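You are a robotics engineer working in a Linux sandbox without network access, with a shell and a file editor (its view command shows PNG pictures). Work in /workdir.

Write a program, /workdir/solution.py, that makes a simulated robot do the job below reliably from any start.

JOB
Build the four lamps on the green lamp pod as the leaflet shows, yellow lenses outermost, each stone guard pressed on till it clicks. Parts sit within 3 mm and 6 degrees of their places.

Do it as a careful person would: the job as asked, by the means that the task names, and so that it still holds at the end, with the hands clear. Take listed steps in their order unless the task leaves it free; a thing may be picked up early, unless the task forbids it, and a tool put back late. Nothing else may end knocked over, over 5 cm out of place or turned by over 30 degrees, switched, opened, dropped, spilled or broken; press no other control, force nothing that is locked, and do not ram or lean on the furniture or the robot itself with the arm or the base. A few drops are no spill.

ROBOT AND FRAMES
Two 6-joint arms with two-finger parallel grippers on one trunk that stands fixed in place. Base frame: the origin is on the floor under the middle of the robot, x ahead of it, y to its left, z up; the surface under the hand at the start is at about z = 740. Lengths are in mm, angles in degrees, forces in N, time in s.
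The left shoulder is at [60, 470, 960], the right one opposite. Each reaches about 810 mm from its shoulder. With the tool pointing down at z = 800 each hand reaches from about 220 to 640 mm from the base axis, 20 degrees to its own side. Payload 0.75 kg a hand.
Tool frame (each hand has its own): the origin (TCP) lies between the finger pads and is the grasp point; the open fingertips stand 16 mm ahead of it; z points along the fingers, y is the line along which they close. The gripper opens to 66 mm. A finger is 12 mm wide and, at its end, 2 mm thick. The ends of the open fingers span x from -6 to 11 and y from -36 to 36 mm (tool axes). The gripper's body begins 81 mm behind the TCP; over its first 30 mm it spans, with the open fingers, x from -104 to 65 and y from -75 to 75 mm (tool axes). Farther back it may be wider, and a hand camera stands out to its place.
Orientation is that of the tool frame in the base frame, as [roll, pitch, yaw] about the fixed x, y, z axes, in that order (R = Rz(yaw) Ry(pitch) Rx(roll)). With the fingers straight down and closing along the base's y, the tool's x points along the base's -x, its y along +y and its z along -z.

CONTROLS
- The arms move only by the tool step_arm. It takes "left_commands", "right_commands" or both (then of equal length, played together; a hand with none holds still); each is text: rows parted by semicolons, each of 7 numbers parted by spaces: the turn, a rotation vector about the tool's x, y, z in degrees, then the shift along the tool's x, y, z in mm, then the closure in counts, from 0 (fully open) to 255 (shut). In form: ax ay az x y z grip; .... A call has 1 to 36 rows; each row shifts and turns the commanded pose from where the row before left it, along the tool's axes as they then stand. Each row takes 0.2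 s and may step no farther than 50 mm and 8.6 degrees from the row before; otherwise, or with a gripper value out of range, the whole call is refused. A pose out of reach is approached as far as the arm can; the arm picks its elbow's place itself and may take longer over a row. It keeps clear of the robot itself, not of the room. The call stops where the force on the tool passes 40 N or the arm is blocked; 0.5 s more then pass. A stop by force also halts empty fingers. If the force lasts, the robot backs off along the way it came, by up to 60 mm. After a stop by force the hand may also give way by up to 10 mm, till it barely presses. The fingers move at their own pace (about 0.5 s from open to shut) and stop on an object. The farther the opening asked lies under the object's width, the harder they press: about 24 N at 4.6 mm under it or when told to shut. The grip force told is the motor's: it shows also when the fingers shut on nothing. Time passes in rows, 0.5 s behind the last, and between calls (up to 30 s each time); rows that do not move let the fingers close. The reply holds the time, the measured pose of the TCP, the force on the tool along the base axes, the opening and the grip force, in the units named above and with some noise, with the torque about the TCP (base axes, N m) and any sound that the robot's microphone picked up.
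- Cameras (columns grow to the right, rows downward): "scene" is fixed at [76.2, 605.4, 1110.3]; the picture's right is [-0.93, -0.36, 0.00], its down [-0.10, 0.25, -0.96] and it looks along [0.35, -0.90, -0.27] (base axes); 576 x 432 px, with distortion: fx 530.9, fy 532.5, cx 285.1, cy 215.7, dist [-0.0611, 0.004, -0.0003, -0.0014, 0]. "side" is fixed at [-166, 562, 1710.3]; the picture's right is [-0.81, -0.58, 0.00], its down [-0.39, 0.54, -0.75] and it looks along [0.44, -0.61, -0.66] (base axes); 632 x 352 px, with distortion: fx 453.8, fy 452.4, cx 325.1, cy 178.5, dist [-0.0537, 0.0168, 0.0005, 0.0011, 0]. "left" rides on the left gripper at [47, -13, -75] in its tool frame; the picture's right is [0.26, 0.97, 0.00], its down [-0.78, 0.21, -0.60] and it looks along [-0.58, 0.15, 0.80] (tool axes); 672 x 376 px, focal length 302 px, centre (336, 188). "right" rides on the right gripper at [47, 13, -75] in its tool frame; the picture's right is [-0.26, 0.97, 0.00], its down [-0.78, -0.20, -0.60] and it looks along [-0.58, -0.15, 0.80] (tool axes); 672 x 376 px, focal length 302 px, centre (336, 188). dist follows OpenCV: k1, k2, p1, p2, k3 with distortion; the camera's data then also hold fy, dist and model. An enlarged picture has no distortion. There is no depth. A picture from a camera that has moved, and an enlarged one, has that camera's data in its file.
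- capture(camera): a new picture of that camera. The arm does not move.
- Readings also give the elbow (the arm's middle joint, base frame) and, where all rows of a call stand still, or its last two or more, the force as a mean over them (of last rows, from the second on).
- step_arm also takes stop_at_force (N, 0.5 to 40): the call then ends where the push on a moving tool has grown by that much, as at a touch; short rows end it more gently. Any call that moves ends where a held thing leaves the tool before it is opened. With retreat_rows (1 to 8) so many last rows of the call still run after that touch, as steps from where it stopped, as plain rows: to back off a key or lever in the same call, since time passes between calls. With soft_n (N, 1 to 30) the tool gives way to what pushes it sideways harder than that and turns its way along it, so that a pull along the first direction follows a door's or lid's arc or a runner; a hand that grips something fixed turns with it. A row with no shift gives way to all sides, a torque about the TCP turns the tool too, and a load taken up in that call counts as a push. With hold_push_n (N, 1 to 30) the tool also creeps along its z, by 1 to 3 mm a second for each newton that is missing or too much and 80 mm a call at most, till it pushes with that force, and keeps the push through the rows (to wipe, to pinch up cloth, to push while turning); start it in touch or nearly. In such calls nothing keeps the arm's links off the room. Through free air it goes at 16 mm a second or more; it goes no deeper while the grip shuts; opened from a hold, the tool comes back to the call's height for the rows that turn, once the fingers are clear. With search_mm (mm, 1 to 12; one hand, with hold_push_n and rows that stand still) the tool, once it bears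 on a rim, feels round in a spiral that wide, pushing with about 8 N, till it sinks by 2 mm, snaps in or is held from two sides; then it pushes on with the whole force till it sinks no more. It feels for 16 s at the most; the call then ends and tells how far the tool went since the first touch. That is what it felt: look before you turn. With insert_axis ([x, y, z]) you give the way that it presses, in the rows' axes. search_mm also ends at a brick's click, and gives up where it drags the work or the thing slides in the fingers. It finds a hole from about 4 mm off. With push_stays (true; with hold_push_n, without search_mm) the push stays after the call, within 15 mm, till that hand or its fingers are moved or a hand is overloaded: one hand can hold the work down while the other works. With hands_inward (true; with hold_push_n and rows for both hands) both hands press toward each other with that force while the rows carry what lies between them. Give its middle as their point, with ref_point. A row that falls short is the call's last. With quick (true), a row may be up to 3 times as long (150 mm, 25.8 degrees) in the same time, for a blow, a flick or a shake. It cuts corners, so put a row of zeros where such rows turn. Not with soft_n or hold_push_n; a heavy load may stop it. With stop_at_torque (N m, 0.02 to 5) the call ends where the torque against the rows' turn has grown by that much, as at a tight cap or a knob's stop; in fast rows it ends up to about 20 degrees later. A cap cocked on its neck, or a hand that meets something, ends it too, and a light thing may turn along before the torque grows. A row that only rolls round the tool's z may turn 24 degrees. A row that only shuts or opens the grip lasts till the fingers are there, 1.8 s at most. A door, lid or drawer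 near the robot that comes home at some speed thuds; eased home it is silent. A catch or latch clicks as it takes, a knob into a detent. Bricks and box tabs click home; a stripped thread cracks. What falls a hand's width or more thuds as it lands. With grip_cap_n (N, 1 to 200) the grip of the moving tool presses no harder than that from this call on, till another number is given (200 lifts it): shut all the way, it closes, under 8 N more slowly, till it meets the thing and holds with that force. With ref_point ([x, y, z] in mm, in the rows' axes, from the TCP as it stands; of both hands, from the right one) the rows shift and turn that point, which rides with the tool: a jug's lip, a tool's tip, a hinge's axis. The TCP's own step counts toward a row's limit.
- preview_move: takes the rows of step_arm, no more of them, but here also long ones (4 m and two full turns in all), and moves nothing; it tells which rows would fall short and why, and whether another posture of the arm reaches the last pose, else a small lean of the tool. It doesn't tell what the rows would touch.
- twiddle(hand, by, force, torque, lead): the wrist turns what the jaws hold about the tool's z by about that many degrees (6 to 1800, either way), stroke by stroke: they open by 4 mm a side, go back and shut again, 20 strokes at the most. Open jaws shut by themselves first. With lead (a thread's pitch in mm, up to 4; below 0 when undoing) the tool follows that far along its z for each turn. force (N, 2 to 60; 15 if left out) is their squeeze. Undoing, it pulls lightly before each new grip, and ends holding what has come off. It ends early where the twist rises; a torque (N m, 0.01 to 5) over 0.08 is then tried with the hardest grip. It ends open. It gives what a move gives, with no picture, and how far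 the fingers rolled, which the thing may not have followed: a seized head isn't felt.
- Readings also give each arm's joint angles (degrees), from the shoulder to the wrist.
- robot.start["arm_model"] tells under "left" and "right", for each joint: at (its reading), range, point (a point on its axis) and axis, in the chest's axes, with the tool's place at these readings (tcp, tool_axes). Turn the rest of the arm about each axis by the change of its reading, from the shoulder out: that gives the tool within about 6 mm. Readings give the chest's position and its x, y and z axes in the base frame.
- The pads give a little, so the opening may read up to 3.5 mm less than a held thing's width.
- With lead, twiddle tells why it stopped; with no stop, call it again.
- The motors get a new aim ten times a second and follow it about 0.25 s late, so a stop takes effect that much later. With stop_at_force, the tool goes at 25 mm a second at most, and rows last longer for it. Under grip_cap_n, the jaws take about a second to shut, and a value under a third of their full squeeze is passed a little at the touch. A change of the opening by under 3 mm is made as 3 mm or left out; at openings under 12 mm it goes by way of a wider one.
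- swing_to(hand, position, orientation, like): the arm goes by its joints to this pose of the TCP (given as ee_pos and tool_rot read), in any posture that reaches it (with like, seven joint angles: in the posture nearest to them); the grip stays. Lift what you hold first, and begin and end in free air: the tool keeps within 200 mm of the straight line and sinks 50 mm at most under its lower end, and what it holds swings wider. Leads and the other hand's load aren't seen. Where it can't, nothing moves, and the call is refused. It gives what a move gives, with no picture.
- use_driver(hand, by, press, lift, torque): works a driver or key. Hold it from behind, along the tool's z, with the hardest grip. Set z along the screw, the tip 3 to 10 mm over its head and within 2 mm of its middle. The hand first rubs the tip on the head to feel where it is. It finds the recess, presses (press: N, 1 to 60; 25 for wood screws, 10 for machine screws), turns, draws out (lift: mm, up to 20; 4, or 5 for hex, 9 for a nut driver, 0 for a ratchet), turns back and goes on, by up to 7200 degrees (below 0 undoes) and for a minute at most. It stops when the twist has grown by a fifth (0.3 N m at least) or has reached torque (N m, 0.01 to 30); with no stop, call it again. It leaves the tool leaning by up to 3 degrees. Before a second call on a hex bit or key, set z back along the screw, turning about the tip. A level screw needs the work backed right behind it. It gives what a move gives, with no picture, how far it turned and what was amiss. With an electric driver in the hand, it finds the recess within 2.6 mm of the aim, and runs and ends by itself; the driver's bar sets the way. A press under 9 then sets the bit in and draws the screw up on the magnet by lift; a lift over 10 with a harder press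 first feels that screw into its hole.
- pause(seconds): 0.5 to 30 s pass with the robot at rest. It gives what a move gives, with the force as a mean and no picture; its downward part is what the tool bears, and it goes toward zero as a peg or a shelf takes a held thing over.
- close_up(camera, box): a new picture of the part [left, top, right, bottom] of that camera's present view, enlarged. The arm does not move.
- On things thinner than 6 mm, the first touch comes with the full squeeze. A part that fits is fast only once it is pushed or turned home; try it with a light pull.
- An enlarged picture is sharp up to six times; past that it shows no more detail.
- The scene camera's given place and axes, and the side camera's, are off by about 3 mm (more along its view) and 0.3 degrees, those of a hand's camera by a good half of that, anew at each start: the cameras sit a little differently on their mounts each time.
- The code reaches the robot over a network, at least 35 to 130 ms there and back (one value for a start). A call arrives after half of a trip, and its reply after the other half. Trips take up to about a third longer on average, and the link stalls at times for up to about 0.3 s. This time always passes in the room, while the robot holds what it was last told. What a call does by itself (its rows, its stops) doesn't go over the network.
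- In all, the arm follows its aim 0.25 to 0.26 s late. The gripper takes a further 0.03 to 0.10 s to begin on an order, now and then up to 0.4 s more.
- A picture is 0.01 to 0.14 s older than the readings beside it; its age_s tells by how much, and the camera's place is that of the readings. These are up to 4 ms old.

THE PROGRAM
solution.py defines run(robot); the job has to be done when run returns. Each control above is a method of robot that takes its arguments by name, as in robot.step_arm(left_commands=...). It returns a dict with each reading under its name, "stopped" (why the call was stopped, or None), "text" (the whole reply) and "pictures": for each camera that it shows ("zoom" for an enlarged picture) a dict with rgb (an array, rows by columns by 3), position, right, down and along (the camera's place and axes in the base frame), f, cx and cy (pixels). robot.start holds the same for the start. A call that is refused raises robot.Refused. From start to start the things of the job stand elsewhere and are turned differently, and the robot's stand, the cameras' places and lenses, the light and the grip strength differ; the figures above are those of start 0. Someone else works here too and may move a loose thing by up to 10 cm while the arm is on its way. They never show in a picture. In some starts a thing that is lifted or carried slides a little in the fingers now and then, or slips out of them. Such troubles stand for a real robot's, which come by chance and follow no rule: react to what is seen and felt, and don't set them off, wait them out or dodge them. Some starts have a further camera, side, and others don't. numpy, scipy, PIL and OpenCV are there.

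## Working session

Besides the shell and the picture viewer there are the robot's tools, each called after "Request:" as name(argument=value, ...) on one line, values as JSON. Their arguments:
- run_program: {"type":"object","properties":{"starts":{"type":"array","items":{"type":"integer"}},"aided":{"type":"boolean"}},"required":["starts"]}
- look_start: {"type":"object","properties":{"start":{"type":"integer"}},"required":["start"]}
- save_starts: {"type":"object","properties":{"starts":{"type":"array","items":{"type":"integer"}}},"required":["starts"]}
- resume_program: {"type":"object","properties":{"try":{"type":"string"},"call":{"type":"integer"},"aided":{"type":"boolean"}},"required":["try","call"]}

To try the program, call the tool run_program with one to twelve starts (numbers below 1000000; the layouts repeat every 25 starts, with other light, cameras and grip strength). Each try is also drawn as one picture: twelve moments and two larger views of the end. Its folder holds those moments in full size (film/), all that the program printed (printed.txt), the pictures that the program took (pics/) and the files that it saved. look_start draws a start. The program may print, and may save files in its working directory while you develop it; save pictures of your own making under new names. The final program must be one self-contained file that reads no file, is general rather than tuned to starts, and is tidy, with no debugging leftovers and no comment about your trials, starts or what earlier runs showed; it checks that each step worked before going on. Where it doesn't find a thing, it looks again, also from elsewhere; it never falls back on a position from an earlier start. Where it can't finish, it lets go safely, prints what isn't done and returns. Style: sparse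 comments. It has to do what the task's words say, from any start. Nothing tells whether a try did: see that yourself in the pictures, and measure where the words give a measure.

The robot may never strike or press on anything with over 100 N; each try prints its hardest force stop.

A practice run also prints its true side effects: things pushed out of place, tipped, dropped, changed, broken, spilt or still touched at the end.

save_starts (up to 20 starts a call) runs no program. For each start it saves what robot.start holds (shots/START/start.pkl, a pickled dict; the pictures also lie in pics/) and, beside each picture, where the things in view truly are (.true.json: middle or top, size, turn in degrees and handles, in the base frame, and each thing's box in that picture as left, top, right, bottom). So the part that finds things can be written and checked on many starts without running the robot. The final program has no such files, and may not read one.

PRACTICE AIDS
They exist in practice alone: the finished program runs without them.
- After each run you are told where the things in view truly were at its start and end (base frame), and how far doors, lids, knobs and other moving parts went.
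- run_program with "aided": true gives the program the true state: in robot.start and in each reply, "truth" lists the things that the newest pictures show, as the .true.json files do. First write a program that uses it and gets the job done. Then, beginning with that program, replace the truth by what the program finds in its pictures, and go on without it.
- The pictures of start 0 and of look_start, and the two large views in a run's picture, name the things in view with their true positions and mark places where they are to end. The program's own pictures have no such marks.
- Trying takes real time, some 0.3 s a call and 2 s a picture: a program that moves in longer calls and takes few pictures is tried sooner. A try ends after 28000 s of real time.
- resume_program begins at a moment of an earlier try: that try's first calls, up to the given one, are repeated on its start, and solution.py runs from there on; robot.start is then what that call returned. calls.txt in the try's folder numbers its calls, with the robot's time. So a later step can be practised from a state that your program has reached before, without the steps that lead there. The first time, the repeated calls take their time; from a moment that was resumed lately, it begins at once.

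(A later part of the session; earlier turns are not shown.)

```bash
cd /workdir && wc -l dev/*.py && cat build.sh && cat dev/a_geo.py dev/b_vis.py
```

```text
   113 dev/a_geo.py
    53 dev/arm1.py
   369 dev/b_vis.py
    33 dev/base0.py
   241 dev/c_arm.py
   102 dev/d_map.py
    82 dev/dbg.py
    84 dev/e0.py
   100 dev/e1.py
    36 dev/e2.py
    70 dev/e3.py
    12 dev/e4.py
    14 dev/e5.py
    98 dev/e6.py
   117 dev/e7.py
   116 dev/e8.py
    45 dev/e9.py
   625 dev/e_job.py
    39 dev/inject.py
    24 dev/kin.py
    34 dev/x1.py
    37 dev/x2.py
     2 dev/x3.py
  2446 total
#!/bin/sh
cd /workdir
cat dev/a_geo.py dev/b_vis.py dev/c_arm.py dev/d_map.py dev/e_job.py > solution.py
[ "$1" = final ] || cat dev/dbg.py $2 >> solution.py
python -c "import ast;ast.parse(open('/workdir/solution.py').read())" && wc -l solution.py
import cv2
import numpy as np
from scipy.ndimage import binary_opening, distance_transform_edt, map_coordinates
from scipy.optimize import least_squares
from scipy.spatial.transform import Rotation

UP = np.array([0., 0., 1.])
TABLE = 740.
POD_TOP = TABLE + 20
POD_LENGTH = 218.
SOCKETS = np.array([-81., -27., 27., 81.])
JOINTS = [0, 1, 3, 4, 5, 6]
norm = np.linalg.norm


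def rot(v):
    return cv2.Rodrigues(np.radians(np.asarray(v, float)))[0]


def rotvec(R):
    return Rotation.from_matrix(R).as_rotvec(degrees=True)


def spin(angle):
    return rot([0, 0, angle])


def euler(angles):
    return Rotation.from_euler('xyz', angles, degrees=True).as_matrix()


def frame(p=(0, 0, 0), R=np.eye(3)):
    T = np.eye(4)
    T[:3, :3], T[:3, 3] = R, p
    return T


def twist(d):
    return frame(d[:3], rot(d[3:]))


def untwist(T):
    return np.r_[T[:3, 3], rotvec(T[:3, :3])]


def inv(T):
    return frame(-T[:3, 3] @ T[:3, :3], T[:3, :3].T)


def apply(T, X):
    return np.asarray(X) @ T[:3, :3].T + T[:3, 3]


def moved(T, d):
    return frame(T[:3, 3] + d, T[:3, :3])


def attitude(azimuth, lean):
    """Fingers down, their tips leaning out toward the azimuth."""
    return spin(azimuth) @ rot([0, 180 - lean, 0])


def heading(T):
    return np.degrees(np.arctan2(-T[0, 1], T[1, 1]))


def leaning(T):
    return np.degrees(np.arcsin(-T[2, 0]))


def tilt(T):
    return np.degrees(np.arccos(np.clip(T[2, 2], -1, 1)))


def ring(r, h, n=48):
    a = np.linspace(0, 2 * np.pi, n, endpoint=False)
    return np.c_[r * np.cos(a), r * np.sin(a), np.full(n, float(h))]


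class Chain:
    def __init__(self, model, chest):
        self.at = np.array(model['at'])[JOINTS]
        self.range = np.array(model['range'])[JOINTS]
        self.points = np.array(model['point'])[JOINTS] + chest
        axes = np.array(model['axis'])[JOINTS]
        self.axes = axes / norm(axes, axis=1)[:, None]
        self.tool = frame(np.array(model['tcp']) + chest, Rotation.from_matrix(np.array(model['tool_axes']).T).as_matrix())

    def links(self, q):
        T, axes, points = np.eye(4), [], []
        for a, p, d in zip(self.axes, self.points, q - self.at):
            axes.append(T[:3, :3] @ a)
            points.append(apply(T, p))
            R = rot(a * d)
            T = T @ frame(p - R @ p, R)
        return T @ self.tool, np.array(axes), np.array(points)

    def fk(self, q):
        return self.links(q)[0]

    def ik(self, goal, q):
        q = np.array(q, float)
        for _ in range(40):
            T, axes, points = self.links(q)
            jac = np.vstack([np.radians(np.cross(axes, T[:3, 3] - points)).T, axes.T])
            error = np.r_[goal[:3, 3] - T[:3, 3], rotvec(goal[:3, :3] @ T[:3, :3].T)]
            step = np.linalg.solve(jac.T @ jac + 1e-4 * np.eye(6), jac.T @ error)
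            size = abs(step).max()
            q += step * min(1, 20 / max(size, 1e-9))
            if size < 1e-3:
                break
        return q


# Colour weights whose sum falls across an edge from inside to outside; ANY takes either sense.
GAMMA = 2.2
ANY = (0, 0, 0)
DARK = (-.4, -.4, -.4)
RED = (1, 0, 0)
BLUE = (0, 0, 1)
AMBER = (.6, .2, -1)
BLACK = (.35, -1, -.1)
GREEN = (-1, .9, 0)


def silhouette(cloud, T, n):
    """Points and directions along the outline of a convex body at pose T."""
    cam = apply(T, cloud)
    flat = (cam[:, :2] / cam[:, 2:] * 1000).astype(np.float32)
    hull = cv2.convexHull(flat, returnPoints=False).ravel()
    hull = np.r_[hull, hull[0]]
    length = np.r_[0, np.cumsum(norm(np.diff(flat[hull], axis=0), axis=1))]
    at = np.linspace(0, length[-1], n, endpoint=False)
    X = np.column_stack([np.interp(at, length, cloud[hull, i]) for i in range(3)])
    return X, np.roll(X, -1, 0) - np.roll(X, 1, 0)


class Shape:
    """A body of revolution: its convex profile, further circles that show as edges, and those that mark its two faces."""

    def __init__(self, profile, contrast, circles, marks, clear_up_to=99):
        self.contrast, self.circles, self.marks, self.clear_up_to = contrast, circles, marks, clear_up_to
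        self.radius = max(r for r, h in profile)
        self.height = max(h for r, h in profile)
        self.middle = self.height / 2 * UP
        self.cloud = np.vstack([ring(r, h, 64) for r, h in profile])

    def outline(self, T):
        eye = inv(T)[:3, 3]
        X, along = silhouette(self.cloud, T, 72)
        clear = (X[:, 2] < self.clear_up_to) | (eye[2] < self.height)
        parts = [(X[clear], along[clear], self.contrast)]
        for r, h, near_only, contrast in self.circles if eye[2] > 0 else [(self.radius, 0, True, ANY)]:
            X = ring(r, h)
            if near_only:
                X = X[X[:, :2] @ eye[:2] > r * r + .25 * r * norm(eye[:2])]
            parts.append((X, np.cross(X, UP) * np.sign(eye[2] - h), contrast))
        return parts

    def face(self, T):
        """The marks of the face that is turned to the camera, as far as its opening shows them."""
        eye = inv(T)[:3, 3]
        top, parts = eye[2] > self.middle[2], []
        for r, h in self.marks[int(top)]:
            X = ring(r, h)
            opening = X + (eye - X) * (self.height * top - h) / (eye[2] - h)
            X = X[norm(opening[:, :2], axis=1) < self.radius - 1.5]
            parts.append((X, np.cross(X, UP), ANY))
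        return Flat(parts)


class Flat:
    """Fixed edges, each as points, directions and contrast."""

    radius, height = 5, 10

    def __init__(self, parts):
        self.parts = parts

    def outline(self, T):
        return self.parts


class Pod:
    """The pod's body and its four places, each showing what was last put on it. Reflectors show too faintly to help."""

    CLOUD = np.vstack([X + np.sign(X) * [9.5, 92.5, 0] for X in
                       (ring(r, h, 64) @ spin(2.8) for r, h in ((15, -20), (15, -2.5), (14.25, -.75), (12.5, 0)))])

    def __init__(self, tops):
        self.tops = tops

    def outline(self, T):
        X, along = silhouette(self.CLOUD, T, 200)
        parts = [(X[X[:, 2] > -12], along[X[:, 2] > -12], GREEN)]
        for y, kind in zip(SOCKETS, self.tops):
            offset = np.array([0, y, SEAT[kind]])
            if kind != 'reflector':
                parts += [(X + offset, along, contrast) for X, along, contrast in SHAPES[kind].outline(T @ frame(offset))]
        return parts


def finger_edges(width, side):
    """The tip's corners and the directions of the two edges that run back from them."""
    y = side * width / 2
    return (np.array([8.35, y + side * 2.6, 15.7]), np.array([.207, side * .414, -1]),
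            np.array([8.35, y, 15.7]), np.array([-1.3, y, 15.8]), np.array([-.356, side * .097, -1]))


def finger_outline(width):
    parts = []
    for side in (-1, 1):
        outer, along_outer, near, far, along_far = finger_edges(width, side)
        for start, span, n, sense in ((outer, along_outer * 30, 24, 1), (far, along_far * 45, 24, -1), (near, far - near, 8, -1)):
            k = np.linspace(.15, .85, n)[:, None]
            parts.append((start + k * span, np.tile(span * sense * side, (n, 1)), DARK))
    return Flat(parts)


def finger_cloud(width, side, length=62):
    outer, along_outer, near, far, along_far = finger_edges(width, side)
    inner = np.array([.207, side * .097, -1])
    back = np.array([-.356, side * .414, -1])
    return np.array([outer, near, far, outer + length * along_outer, near + length * inner,
                     far + length * along_far, far + length * back])


LENS = [(17.45, 0)] + [(r, 12 - 3 * (r / 17.45) ** 2) for r in (17.45, 15, 12, 8, 2)]
SHAPES = {
    'socket': Flat([(ring(15, 0), np.cross(ring(15, 0), UP), RED)]),
    'reflector': Shape([(14.5, 0), (14.95, .5), (14.95, 12.3), (14.3, 13)], ANY, [(14.3, 13, False, BLUE), (13.8, 13, False, DARK)], ([(4, 0)], [(4, 2)]), 11.5),
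    'yellow': Shape(LENS, AMBER, [(17.45, 9, True, ANY)], ([(15.2, .7), (15.2, 7.2)], [])),
    'white': Shape(LENS, ANY, [(17.45, 9, True, BLUE)], ([(15.2, .7), (15.2, 7.2)], [])),
    'guard': Shape([(20.4, 0), (20.85, .5), (20.85, 20.5), (20.4, 21)], BLACK, [(15, 21, False, ANY)], ([(18, 0), (15, 20)], [(15, 21)])),
}
# Heights of the parts' bases over the pod's top, and of the rims that the next part has to pass.
SEAT = {'socket': 0, 'reflector': 0, 'yellow': 6.5, 'white': 6.5, 'guard': 0}
RIM = {'socket': 9, 'reflector': 13, 'yellow': 15.5, 'white': 15.5}


class Fit:
    def __init__(self, view, local, cover, seen, cov, edges):
        self.local, self.cover, self.seen, self.cov, self.edges = local, cover, seen, cov, edges
        self.world = view.pose @ local
        self.p = self.world[:3, 3]


class View:
    """One picture of a hand camera, with the camera's pose and what the fingers hide."""

    def __init__(self, picture, pose, q):
        self.pose, self.q = pose, q
        self.f = picture['f']
        self.centre = np.array([picture['cx'], picture['cy']]) - .5
        self.raw = picture['rgb']
        self.light = cv2.GaussianBlur((self.raw.astype(np.float32) / 255) ** GAMMA, (0, 0), .8)
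        self.rgb = 255 * self.light ** (1 / GAMMA)
        self.size = np.array(self.raw.shape[1::-1])
        self.noise = 1.5 + 2 * np.median(norm(self.rgb[2:] - self.rgb[:-2], axis=2))
        self.hidden = np.zeros(self.raw.shape[:2], np.uint8)

    def hull(self, cloud):
        return cv2.convexHull(np.clip(self.project(cloud), -5000, 5000).astype(np.int32))

    def hide(self, cloud, margin):
        hull = self.hull(cloud)
        cv2.fillConvexPoly(self.hidden, hull, 1)
        cv2.polylines(self.hidden, [hull], True, 1, 2 * margin)

    def project(self, cam):
        return cam[..., :2] / np.maximum(cam[..., 2:], 1) * self.f + self.centre

    def pixel(self, X):
        return self.project(apply(inv(self.pose), X))

    def ground(self, uv, z):
        uv = np.asarray(uv, float)
        rays = np.concatenate([(uv - self.centre) / self.f, np.ones_like(uv[..., :1])], -1) @ self.pose[:3, :3].T
        return self.pose[:3, 3] + rays * (z - self.pose[2, 3]) / np.minimum(rays[..., 2:], -.05)

    def visible(self, uv):
        inside = ((uv > 3) & (uv < self.size - 4)).all(-1)
        at = np.clip(uv, 0, self.size - 1).astype(int)
        return inside & (self.hidden[at[..., 1], at[..., 0]] == 0)

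    def sample(self, uv, linear=False):
        uv = uv.astype(np.float32)
        return cv2.remap(self.light if linear else self.rgb, uv[..., 0], uv[..., 1], cv2.INTER_LINEAR, borderMode=cv2.BORDER_REPLICATE)

    def tones(self, uv=None):
        """Warmth, greenness and brightness, as logarithms."""
        rgb = self.rgb if uv is None else self.sample(uv[None])[0]
        return np.log(rgb + 4) @ np.array([[1, -1, 0], [0, 2, 1], [-1, -1, 0]], np.float32)

    def sharpen(self, uv, normal):
        """Edge points moved to where the light, which blurs linearly, changes most."""
        s = np.arange(-2, 2.1, .5)
        for _ in range(2):
            line = uv[:, None] + s[:, None] * normal[:, None]
            drop = self.sample(line - .5 * normal[:, None], True) - self.sample(line + .5 * normal[:, None], True)
            drop = (drop * drop[:, 3:6].sum(1, keepdims=True)).sum(2)
            w = np.maximum(drop - .4 * drop.max(1, keepdims=True), 1e-12)
            uv = uv + normal * np.clip(w @ s / w.sum(1), -.6, .6)[:, None]
        return uv

    def strength(self, uv, normal, contrast, reach=1.):
        drop = self.sample(uv - reach * normal) - self.sample(uv + reach * normal)
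        return np.where(contrast.any(-1), (drop * contrast).sum(-1), .7 * norm(drop, axis=-1))

    def outline(self, model, T):
        parts = model.outline(T)
        X = np.vstack([p[0] for p in parts])
        along = np.vstack([p[1] for p in parts])
        contrast = np.vstack([np.tile(p[2], (len(p[0]), 1)) for p in parts]).astype(np.float32)
        uv = self.project(apply(T, X))
        d = self.project(apply(T, X + .01 * along)) - uv
        return X, uv, np.c_[d[:, 1], -d[:, 0]] / (norm(d, axis=1)[:, None] + 1e-9), contrast

    def support(self, model, T, steps, blur=2.):
        """How well edges bear out each of the poses T @ step."""
        X, _, normal, contrast = self.outline(model, T)
        scores = []
        for batch in np.array_split(T @ steps, 1 + len(steps) // 4000):
            uv = self.project(X @ batch[:, :3, :3].transpose(0, 2, 1) + batch[:, None, :3, 3])
            edge = np.maximum(self.strength(uv, normal, contrast, blur), 0)
            scores.append(np.where(self.visible(uv), edge / (edge + 1.5 * blur * self.noise), .3).mean(1))
        return np.concatenate(scores)

    def search(self, model, T, steps):
        return T @ steps[self.support(model, T, steps).argmax()]

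    def fit(self, model, prior, sigma, start=None, ranges=(6, 4, 2.5, 2)):
        """Pull the model's outline onto the edges. Poses are in the camera's frame; sigma is in the body's."""
        T = prior if start is None else start
        weight = np.diag(np.asarray(sigma, float) ** -2)
        for reach in ranges:
            X, uv, normal, contrast = self.outline(model, T)
            shown = self.visible(uv)
            s = np.arange(-reach - 1.5, reach + 1.6, .5)
            line = uv[:, None] + s[:, None] * normal[:, None]
            edge = self.strength(line, normal[:, None], contrast[:, None]) * self.visible(line)
            peak = (edge[:, 1:-1] >= edge[:, :-2]) & (edge[:, 1:-1] > edge[:, 2:]) & (edge[:, :-2] * edge[:, 2:] > 0)
            merit = np.sqrt(np.maximum(edge[:, 1:-1], 0)) * peak * np.exp(-.5 * (s[1:-1] / reach) ** 2)
            i, rows = merit.argmax(1) + 1, np.arange(len(X))
            b = edge[rows, i]
            found = shown & (merit.max(1) > 0) & (b > self.noise)
            target = self.sharpen(line[rows, i], normal)
            X, normal, target, trust = X[found], normal[found], target[found], (b / (b + 2 * self.noise))[found]

            def gaps(pose):
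                return ((self.project(apply(pose, X)) - target) * normal).sum(1)

            for scale in (reach, reach / 2, reach / 4):
                gap = gaps(T)
                jac = np.column_stack([(gaps(T @ twist(d)) - gap) / .01 for d in .01 * np.eye(6)])
                w = trust / (1 + (gap / scale) ** 2) ** 2
                cov = np.linalg.inv(jac.T * w @ jac + weight)
                T = T @ twist(-cov @ (jac.T * w @ gap + weight @ untwist(inv(prior) @ T)))
        good = abs(gaps(T)) < 1
        return Fit(self, T, good.sum() / max(shown.sum(), 1), shown.mean(), cov, (uv[shown], target[good]))

    def match(self, model, T, steps, sigma):
        return self.fit(model, self.search(model, T, steps), sigma)

    def marking(self, shape, T):
        """How clearly the marks of that face show which pose T turns to the camera."""
        face = shape.face(T)
        return self.support(face, T, grid((.3, .3), (.3, .3)), 1.).max() if sum(len(part[0]) for part in face.parts) > 10 else .36


def grid(*spans):
    """Poses over all combinations of (half range, step) along and about the axes."""
    axes = [np.arange(-round(r / s), round(r / s) + 1) * s for r, s in spans] + [[0]] * (6 - len(spans))
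    d = np.stack(np.meshgrid(*axes), -1).reshape(-1, 6)
    steps = np.tile(np.eye(4), (len(d), 1, 1))
    steps[:, :3, :3] = Rotation.from_rotvec(d[:, 3:], degrees=True).as_matrix()
    steps[:, :3, 3] = d[:, :3]
    return steps


def find_pose(views, shape, p, floor):
    """The pose, any way up, of a part with its middle near p, and the share of its outline that bears it out."""

    def sunk(poses):
        X = shape.cloud[::8] @ np.swapaxes(poses[..., :3, :3], -1, -2) + poses[..., None, :3, 3]
        return np.maximum((floor(X) - X[..., 2]).max(-1) - 2.5, 0)

    def improve(T, steps, blur):
        steps = frame(shape.middle) @ steps @ frame(-shape.middle)
        score = np.mean([view.support(shape, inv(view.pose) @ T, steps, blur * view.f / norm(view.pose[:3, 3] - p))
                         for view in views], 0) - .02 * sunk(T @ steps)
        return score.max(), T @ steps[score.argmax()]

    results = []
    for angle in range(0, 181, 18):
        turns = np.linspace(0, 360, max(1, round(18 * np.sin(np.radians(angle)))), endpoint=False)
        starts = [frame(p, spin(turn) @ rot([0, angle, 0])) @ frame(-shape.middle) for turn in turns]
        rough = max((improve(T, grid(*[(10, 2.5)] * 3), 1.6) for T in starts), key=lambda r: r[0])[1]
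        for T in (rough, rough @ frame(2 * shape.middle, rot([180, 0, 0]))):
            for size in (2, 1):
                T = improve(T, grid(*[(1.4 * size, 1.4 * size)] * 3, *[(6 * size, 3 * size)] * 2), .7 * size)[1]
            for _ in range(2):
                fits = [view.match(shape, inv(view.pose) @ T, grid((3, .6), (3, .6), (3, 3)), [2, 2, 2, 2, 2, .01]) for view in views]
                T = T @ twist(np.mean([untwist(inv(T) @ fit.world) for fit in fits], 0))
            cover, marks = np.mean([(fit.cover, view.marking(shape, fit.local)) for view, fit in zip(views, fits)], 0)
            cover -= .05 * sunk(T)
            results.append((cover + 2 * marks, T, cover))
    global RES; RES = results
    return max(results, key=lambda r: r[0])[1:]


def find_pod(view):
    """The rough pose of the nearest green bar of the pod's size that lies on wood, and that wood's colour."""
    r, g, b = view.rgb.transpose(2, 0, 1)
    green = ((g > 1.25 * r + 3) & (g > 1.05 * b)).astype(np.uint8)
    green = cv2.morphologyEx(green, cv2.MORPH_CLOSE, np.ones((3, 3)))
    found = []
    for contour in cv2.findContours(green, cv2.RETR_EXTERNAL, cv2.CHAIN_APPROX_NONE)[0]:
        centre, sides, turn = cv2.minAreaRect(view.ground(contour[:, 0], TABLE + 11)[:, :2].astype(np.float32))
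        scale = max(sides) / POD_LENGTH
        if .85 < scale < 1.2 and 42 < min(sides) / scale < 90 and view.visible(contour[:, 0]).mean() > .96:
            turn = (turn + 90 * (sides[0] > sides[1]) + 90) % 180 - 90
            eye = view.pose[:3, 3]
            T = frame(eye + (np.r_[centre, TABLE + 11] - eye) / scale + 9 * UP, spin(turn))
            around = np.array([[x, y, -20] for x in (-60, -50, -40, 55) for y in range(-110, 111, 10)])
            wood = np.median(view.tones(view.pixel(apply(T, around))), 0)[:2]
            if wood[0] > .15:
                found.append((T, wood))
    return min(found, key=lambda f: f[0][0, 3], default=(None, None))


class Sorting:
    """A view's pixels sorted by colour, as told against the table's."""

    def __init__(self, view, wood):
        self.view = view
        tone = view.tones()
        like = (abs(tone[..., :2] - wood) < [.13, .1]).all(2) & (view.hidden == 0) & (view.rgb[..., 1] > 50)
        warm, green, bright = (tone - (np.median(tone[like], 0) if like.any() else [*wood, 5])).transpose(2, 0, 1)
        self.bare = (abs(warm) < .14) & (abs(green) < .1) & (bright > -.65) & (bright < .4)
        self.amber = (warm > .45) & (green > 0)
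        self.dark = (bright < -.45) & (warm < .2) & (green < .2) & ~self.bare
        self.pale = (bright > -.45) & (warm < -.1) & (green < .2)

    def share(self, mask, X):
        uv = self.view.pixel(X)
        at = uv[self.view.visible(uv)].round().astype(int)
        return mask[at[:, 1], at[:, 0]].mean() if len(at) else 0

    def kind_at(self, T):
        """What the colours say that a part at pose T is."""
        top = apply(T, np.vstack([ring(r, 11, 24) for r in (3, 6, 9, 12)]))
        if self.share(self.amber, top) > .65:
            return 'yellow'
        if self.share(self.dark, top) > .65:
            return 'guard'
        bright = self.view.tones(self.view.pixel(top))[:, 2]
        pale, mottled = self.share(self.pale, top), np.median(abs(bright - np.roll(bright, 3))) > .05
        return 'reflector' if mottled and pale > .3 else 'white' if pale > .8 else None

    def blobs(self):
        """Where on the table patches of about a part's size lie."""
        view, found = self.view, []
        for mask in (~self.bare, self.amber, self.dark, self.pale):
            mask = cv2.morphologyEx((mask & (view.hidden == 0)).astype(np.uint8), cv2.MORPH_CLOSE, np.ones((3, 3)))
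            for contour in cv2.findContours(mask, cv2.RETR_LIST, cv2.CHAIN_APPROX_NONE)[0]:
                centre, sides, _ = cv2.minAreaRect(view.ground(contour[:, 0], TABLE + 9)[:, :2].astype(np.float32))
                if min(sides) > 20 and max(sides) < 80 and all(norm(centre - p[:2]) > 8 for p in found):
                    found.append(np.r_[centre, TABLE])
        return found

    def identify(self, p):
        """The kind and place of the loose part near p, or None."""
        view, kind = self.view, self.kind_at(frame(p))
        if kind:
            shape = SHAPES[kind]
            start = view.search(shape, inv(view.pose) @ frame(p), grid((6, 1), (6, 1)))
            fit = view.fit(shape, start, [5, 5, 5, 1, 1, .01], ranges=(3, 2, 1.5))
            cover = fit.cover + .3 * (kind == 'reflector')
            free = max(self.share(self.bare, fit.p + ring(shape.radius + gap, 4)) for gap in (14, 22))
            if fit.seen > .75 and min(cover, free) > .55 and cover + free > 1.4:
                return kind, fit.p
```

```bash
cd /workdir && cat dev/c_arm.py
```

```text
# How far an elbow may stand out to the side from its shoulder.
ELBOW_ROOM = 90


class Upset(Exception):
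    """A step did not go as meant and has to be tried anew."""


def block(*spans):
    return np.stack(np.meshgrid(*[np.linspace(*span) for span in spans]), -1).reshape(-1, 3)


def hand_cloud(width):
    """Points on the fingers, the rail, the camera, the bracket and the wrist."""
    fingers = [finger_cloud(width, side, length)[3:] for side in (-1, 1) for length in range(0, 67, 5)]
    return np.vstack(fingers + [block((-35, 35, 4), (-75, 75, 9), (-111, -81, 2)), block((38, 65, 3), (-30, 30, 4), (-95, -68, 2)),
                                block((-104, -50, 3), (-28, 28, 3), (-150, -98, 2)), block((-35, 35, 2), (-35, 35, 2), (-235, -140, 4))])


def fingertip(lean):
    """The middle between the lowest corners of the fingertips."""
    return np.array([np.clip(3.5 + lean, -1.3, 8.35), 0, 15.7])


class Arm:
    """Moves one arm in a frame that is calibrated on what its camera sees."""

    STIFFNESS = np.array([43, 245, 227, 78, 37, 10.4])
    FRICTION = np.array([.3, .65, .4, .15, .15, .3])
    SAG = np.array([0, -.9, -.55, 0, 0, 0])
    MIDDLE = np.array([0, 30, 75, 0, 65, 0.])
    # Joint offsets, joint gains, shift of the whole arm, shift and turn of the hand.
    SIGMA = np.r_[[3.] * 6, [.01] * 6, 1, 1, 4, 1, 1, 1, .2, .2, .2]

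    def __init__(self, robot, side):
        self.robot, self.side = robot, side
        self.sign = 1 if side == 'right' else -1
        self.chain = Chain(robot.start['arm_model'][side], np.array(robot.start['chest position']))
        self.shoulder = self.chain.points[1]
        self.clicks = 0
        self.read(robot.start)
        self.sag, self.sense = self.SAG.copy(), np.zeros(6)
        self.aim, self.grip, self.in_step = self.q + self.sag, 0, False
        self.stated_mount = inv(self.reading) @ self.camera_of(robot.start['pictures'][side])
        self.mount = frame([47.1, 12.5 * self.sign, -75.5], euler([-36.6, 0, 90 + 14.85 * self.sign]))
        self.model, self.sights, self.wood = np.zeros(21), [], None
        self.kind = self.held = None
        self.home = frame([280, -450 * self.sign, 940], attitude(0, 0))

    @staticmethod
    def camera_of(picture):
        R = Rotation.from_matrix(np.array([picture['right'], picture['down'], picture['along']]).T).as_matrix()
        return frame(picture['position'], R)

    def read(self, reply):
        key = self.side + '_'
        self.reading, self.angles = frame(reply[key + 'ee_pos'], euler(reply[key + 'tool_rot'])), reply[key + 'joint angles']
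        self.q = self.chain.ik(self.reading, np.array(self.angles)[JOINTS])
        self.width, self.force = reply[key + 'width'], np.array(reply[key + 'force'])
        self.clicks += 'snap' in str(reply.get('heard'))

    def true_pose(self, q, model=None):
        m = self.model if model is None else model
        return moved(self.chain.fk(q + m[:6] + m[6:12] * (q - self.MIDDLE)), m[12:15]) @ twist(m[15:21])

    @property
    def pose(self):
        return self.true_pose(self.q)

    def azimuth(self, p):
        return np.degrees(np.arctan2(p[1] - self.shoulder[1], p[0] - self.shoulder[0]))

    def joints_for(self, T):
        m, az = self.model, self.azimuth(T[:3, 3])
        turn = (az - heading(T) + 180) % 360 - 180
        q = self.chain.ik(moved(T @ inv(twist(m[15:])), -m[12:15]), [self.sign * az, 25, 85, 0, 70, self.sign * turn])
        return (q - m[:6] + m[6:12] * self.MIDDLE) / (1 + m[6:12])

    def margin(self, T):
        """How many degrees the joints keep from their limits at this pose; negative if out of reach."""
        q = self.joints_for(T)
        if norm(untwist(inv(T) @ self.true_pose(q))) > .5:
            return -99
        bend = q[4] * np.cos(np.radians(q[3]))
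        outward = self.sign * (self.shoulder - self.chain.links(q)[2][2])[1]
        return min((q - self.chain.range[:, 0]).min(), (self.chain.range[:, 1] - q).min(), q[2] - 8, bend - 12, (ELBOW_ROOM - outward) / 3)

    def at_height(self, q, z):
        """The joints q with the arm swung up or down till the tool is at height z."""
        swing = np.array([0, 1, 0, 0, -1, 0])
        for _ in range(2):
            now = self.true_pose(q)[2, 3]
            q = q + swing * (z - now) / (self.true_pose(q + swing)[2, 3] - now)
        return q

    def send(self, aims, hold=0, step=40):
        """Give the motors these joint angles, one after the other."""
        rows = []
        for aim in aims:
            aim = np.clip(aim, self.chain.range[:, 0] + .3, self.chain.range[:, 1] - .3)
            d = untwist(inv(self.chain.fk(self.aim)) @ self.chain.fk(aim))
            n = int(max(1, np.ceil(norm(d[:3]) / step), np.ceil(norm(d[3:]) / 7)))
            poses = [self.chain.fk(q) for q in np.linspace(self.aim, aim, n + 1)]
            rows += [np.roll(untwist(inv(a) @ b), 3) for a, b in zip(poses, poses[1:])]
            self.aim = aim
        rows += [np.zeros(6)] * hold
        for i in range(0, len(rows), 36):
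            text = ';'.join(' '.join('%.4f' % v for v in row) + ' %d' % self.grip for row in rows[i:i + 36])
            reply = self.robot.step_arm(**{self.side + '_commands': text})
            self.read(reply)
            if reply['stopped'] or any('out of reach' in key for key in reply):
                self.aim, self.in_step = self.q + self.sag, False
                raise Upset('the %s arm stopped: %s' % (self.side, reply['stopped'] or 'out of reach'))

    def get_in_step(self):
        """Set the robot's commanded pose, from which the rows count, to a known one."""
        T = self.chain.fk(self.aim)
        angles = Rotation.from_matrix(T[:3, :3]).as_euler('xyz', degrees=True)
        self.read(self.robot.swing_to(hand=self.side, position=T[:3, 3].tolist(), orientation=angles.tolist(), like=list(self.angles)))
        self.in_step = True

    def follow(self, path, hold=0):
        """Go through joint poses, allowing for sag and for the friction that each joint meets on its way."""
        aims = []
        for q, before in zip(path, [self.q, *path]):
            self.sense = np.clip(self.sense + (q - before) / .1, -1, 1)
            aims.append(q + self.sag + self.FRICTION * self.sense)
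        self.send(aims, hold)

    def shift(self, d, **options):
        self.send([self.chain.ik(moved(self.chain.fk(self.aim), d), self.aim)], **options)

    def set_grip(self, width):
        self.grip = int(np.clip(round(255 * (1 - width / 66)), 0, 255))

    def open_to(self, width):
        self.set_grip(width)
        self.send([], hold=5)

    def rise(self, height):
        self.follow([self.chain.ik(moved(self.reading, h * UP), self.q) for h in (1, 2.5, 5, 9, 15, 25, height) if h <= height])

    def run_up(self, T):
        """The way by which a glide comes to T, per unit."""
        return spin(self.azimuth(T[:3, 3])) @ [-8, -8, 8]

    def glide(self, T):
        """Come to a pose slowly and with every joint moving its usual way, and learn the sag from what is left."""
        back = self.run_up(T)
        path = [moved(self.pose, 10 * UP)] if norm(self.pose[:3, 3] - T[:3, 3]) < 10 else []
        path += [moved(T, k * back) for k in (1.5, 1, .6, .35, .2, .1, .05, 0)]
        self.follow([self.joints_for(pose) for pose in path], hold=2)
        self.sag += .7 * (self.SAG + np.clip(self.aim - self.q - self.FRICTION * self.sense - self.SAG, -1.8, 1.8) - self.sag)

    def settle(self, T, point=(0, 0, 0), tolerance=1.5):
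        """Bring a point of the tool to where it lies at pose T."""
        for _ in range(4):
            self.glide(T)
            error = apply(T, point) - apply(self.pose, point)
            if norm(error[:2]) < tolerance and abs(error[2]) < 2 * tolerance:
                return
        if norm(error) > 5:
            raise Upset('the hand did not reach its place')

    def lag(self):
        """How far the joints now trail their aims, as long as the tool is free."""
        usual = self.sag + self.FRICTION * self.sense
        return np.clip(self.aim - self.q, usual - self.FRICTION, usual + self.FRICTION)

    def bear(self, T, point, push, lag, **options):
        """Aim so that the soft joints, held at pose T, push a point of the tool straight down."""
        q = self.joints_for(T)
        tool, axes, points = self.chain.links(q)
        torque = np.cross(axes, (apply(tool, point) - points) / 1000) @ (-push * UP)
        self.send([q + lag + np.degrees(torque / self.STIFFNESS)], **options)

    def look(self, at=None, zoom=1.):
        """A picture, or an enlarged one round a point."""
        if at is None:
            reply, name = self.robot.capture(camera=self.side), self.side
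        else:
            cam = apply(inv(self.pose @ self.mount), at)
            full, half = np.array([672, 376]), np.array([336, 188]) / max(zoom, 1)
            centre = np.clip(cam[:2] / cam[2] * 301.5 + full / 2, half, full - half)
            box = [int(round(v)) for v in np.r_[centre - half, centre + half]]
            reply, name = self.robot.close_up(camera=self.side, box=box), 'zoom'
        picture = reply['pictures'][name]
        self.clicks += 'snap' in str(reply.get('heard'))
        self.reading = self.camera_of(picture) @ inv(self.stated_mount)
        self.q = self.chain.ik(self.reading, self.q)
        view = View(picture, self.pose @ self.mount, self.q)
        for side in (-1, 1):
            view.hide(apply(inv(self.mount), finger_cloud(self.width, side)), 3)
        return view

    def viewpoint(self, target, distance, azimuth, lean, above):
        """The tool's pose that shows the target so many degrees above the picture's middle."""
        R = attitude(azimuth, lean)
        ray = np.array([0, -np.sin(np.radians(above)), np.cos(np.radians(above))]) * distance
        return frame(target - R @ apply(self.mount, ray), R)

    def shows(self, T, X):
        """Which points of the table the camera has well in view at this pose, with the fingers open."""
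        cam = apply(inv(T @ self.mount), X)
        u, v = (cam[:, :2] / np.maximum(cam[:, 2:], 1) * 302 + [336, 188]).T
        free = (u > 20) & (u < 652) & (v > 20) & (v < 356)
        for side in (-1, 1):
            finger = apply(inv(self.mount), finger_cloud(66, side))
            hull = cv2.convexHull((finger[:, :2] / np.maximum(finger[:, 2:], 1) * 302 + [336, 188]).astype(np.float32))
            free[free] = [cv2.pointPolygonTest(hull, point, True) < -20 for point in zip(u[free], v[free])]
        height = apply(T, self.mount[:3, 3])[2] - TABLE
        return free & (norm(cam, axis=1) < min(1.55 * height, 600))

    def measure_mount(self):
        """Find from the open fingers how the camera sits on the hand."""
        view, model, prior = self.look(), finger_outline(self.width), inv(self.mount)
        view.hidden[:] = 0
        fit = view.fit(model, prior, [2, 2, 2, .12, .12, .12], view.search(model, prior, grid((5, .5), (5, .5), (6, 1.5))))
        if fit.cover > .6:
            self.mount = inv(fit.local)
        return fit.cover > .6

    def calibrate(self, view, fit, pod, free):
        """Fit the joints' errors, and the pod's place if free, to all sightings of it. Returns the pod's pose."""
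        cov = fit.cov * .25 + np.diag([.3, .3, .3, .15, .15, .15]) ** 2
        self.sights.append((view.q, fit.local, np.linalg.cholesky(np.linalg.inv(cov)).T))

        def place(x):
            return pod @ twist([x[21], x[22], 0, 0, 0, x[23]])

        def errors(x):
            out = [x[:21] / self.SIGMA, x[21:] / ([50, 50, 10] if free else [.5, .5, .2])]
            for q, local, root in self.sights:
                out.append(root @ untwist(inv(self.true_pose(q, x[:21]) @ self.mount @ local) @ place(x)))
            return np.concatenate(out)

        x = least_squares(errors, np.r_[self.model, 0, 0, 0], x_scale=np.r_[self.SIGMA, 3, 3, 1], loss='soft_l1', f_scale=2, max_nfev=25).x
        self.model = x[:21]
        return place(x) if free else pod
```

```bash
cd /workdir && cat dev/d_map.py
```

```text
class Part:
    def __init__(self, kind, p):
        self.kind, self.p, self.misses = kind, p, 0


class Table:
    """What is known of the table: where it is bare, the loose parts, and the pod with its lamps."""

    STEP = 5
    PLATFORM_FRONT, PLATFORM_HEIGHT = 175, 90

    def __init__(self, pod):
        self.pod, self.tops, self.parts = pod, ['socket'] * 4, []
        self.origin = np.array([100, pod[1, 3] - 560, TABLE])
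        shape = (int(pod[0, 3] + 150) // self.STEP, 1160 // self.STEP)
        self.cells = self.origin + self.STEP * np.dstack([*np.indices(shape), np.zeros(shape)])
        self.bare = np.zeros(shape, bool)
        self.measure_room()

    def socket(self, k):
        return apply(self.pod, [0, SOCKETS[k], 0])

    def stands(self, but=None):
        """The kind and place of every loose part and of what is uppermost on each lamp."""
        return ([(part.kind, part.p) for part in self.parts if part is not but] +
                [(kind, self.socket(k) + SEAT[kind] * UP) for k, kind in enumerate(self.tops) if k != but])

    def off_pod(self, X):
        local = apply(inv(self.pod), X)
        return np.maximum(abs(local[..., :2]) - [25, POD_LENGTH / 2], 0)

    def floor(self, X):
        return np.where((abs(apply(inv(self.pod), X)[..., :2]) < [21, POD_LENGTH / 2 - 6]).all(-1), POD_TOP, TABLE)

    def in_work_area(self, X):
        d = X - self.pod[:3, 3]
        return (X[..., 0] > self.PLATFORM_FRONT) & (d[..., 0] < 120) & (abs(d[..., 1]) < 400)

    def note(self, sorting):
        view = sorting.view
        self.parts = [part for part in self.parts if not view.visible(view.pixel(part.p + ring(12, 5, 8))).all()
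                      or sorting.share(sorting.bare, part.p + ring(7, 7)) < .7]
        for p in sorting.blobs():
            found = self.in_work_area(p) and norm(self.off_pod(p)) > 8 and sorting.identify(p)
            if found:
                self.parts = [part for part in self.parts if norm((part.p - found[1])[:2]) > 20] + [Part(*found)]
        clear = sorting.bare.astype(np.uint8)
        for cloud in [part.p + 1.25 * SHAPES[part.kind].cloud for part in self.parts] + [apply(self.pod, block((-42, 42, 2), (-116, 116, 2), (-20, 12, 2)))]:
            cv2.fillConvexPoly(clear, view.hull(apply(inv(view.pose), cloud)), 1)
        uv = view.pixel(self.cells)
        at = np.clip(uv, 0, view.size - 1).astype(int)
        self.bare |= view.visible(uv) & (clear[at[..., 1], at[..., 0]] > 0)

    def strangeness(self, sorting, kind, X):
        """How much each point looks like the middle of a part of this kind that is not yet known."""
        view = sorting.view
        colour = {'yellow': sorting.amber, 'white': sorting.pale, 'guard': sorting.dark}.get(kind, sorting.pale | sorting.dark)
        colour = (colour & (view.hidden == 0)).astype(np.float32)
        for other, p in self.stands():
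            if p[2] < POD_TOP or other == kind or other in ('socket', 'reflector') and kind in ('reflector', 'white'):
                cloud = ring(16, 0) if other == 'socket' else SHAPES[other].cloud * (1.05 if p[2] >= POD_TOP else 1.35)
                cv2.fillConvexPoly(colour, view.hull(apply(inv(view.pose), p + cloud)), 0)
        size = SHAPES[kind].radius * view.f / norm(view.pose[:3, 3] - X.mean(0))
        inner, outer = (cv2.blur(colour, (int(k * size),) * 2) for k in (1.4, 4.5))
        uv = view.pixel(X)
        at = np.clip(uv, 0, view.size - 1).astype(int)
        return np.where(view.visible(uv), (inner - outer)[at[:, 1], at[:, 0]], .05)

    def measure_room(self):
        """Distances from whatever is not table. That is taken to rise like the leaflets behind the pod, and as a wall to the right."""
        x = self.cells[..., 0]
        unknown = binary_opening(~self.bare, np.ones((2, 2)))
        behind = x - np.maximum.accumulate(np.where(unknown, self.pod[0, 3] + 45, np.maximum(x, self.pod[0, 3] + 45)))
        height = unknown * np.clip(2.9 * behind, 50, 280)
        gap = (np.cumsum(self.bare, 0) == 0) & (x < self.cells[self.bare][:, 0].min(initial=np.inf) + 20) & self.bare.any(0)
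        height[gap] = 0
        height[x <= self.PLATFORM_FRONT] = self.PLATFORM_HEIGHT
        beyond = np.cumsum((unknown & (self.cells[..., 1] < self.pod[1, 3] - 440))[:, ::-1], 1)[:, ::-1] > 0
        height[beyond] = np.inf
        solid = (self.STEP * np.arange(70) <= height[..., None]) & (height[..., None] > 0)
        self.room = distance_transform_edt(~solid) * self.STEP

    def room_at(self, X):
        return map_coordinates(self.room, ((X - self.origin) / self.STEP).T, order=1, mode='nearest')

    def clearance(self, X, but=None):
        """The least distance of points from things, leaving out a loose part, or a lamp and the pod."""
        gaps = [self.room_at(X).min() - 5]
        for kind, p in self.stands(but):
            beside, over = norm(X[:, :2] - p[:2], axis=1) - SHAPES[kind].radius, X[:, 2] - p[2] - SHAPES[kind].height
            gaps.append(np.maximum(beside, over).min())
        if but not in range(4):
            gaps.append(np.maximum(norm(self.off_pod(X), axis=1), X[:, 2] - POD_TOP).min())
        return min(gaps)

    def free_spots(self):
        """Places to set a part down, each with the room round it."""
        room = distance_transform_edt(self.bare)[::4, ::4] * self.STEP
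        spots = [(p, min(r, self.clearance(p[None]))) for p, r in zip(self.cells[::4, ::4][room > 45], room[room > 45])]
        return [(p, r) for p, r in spots if r > 45 and self.in_work_area(p)]
```

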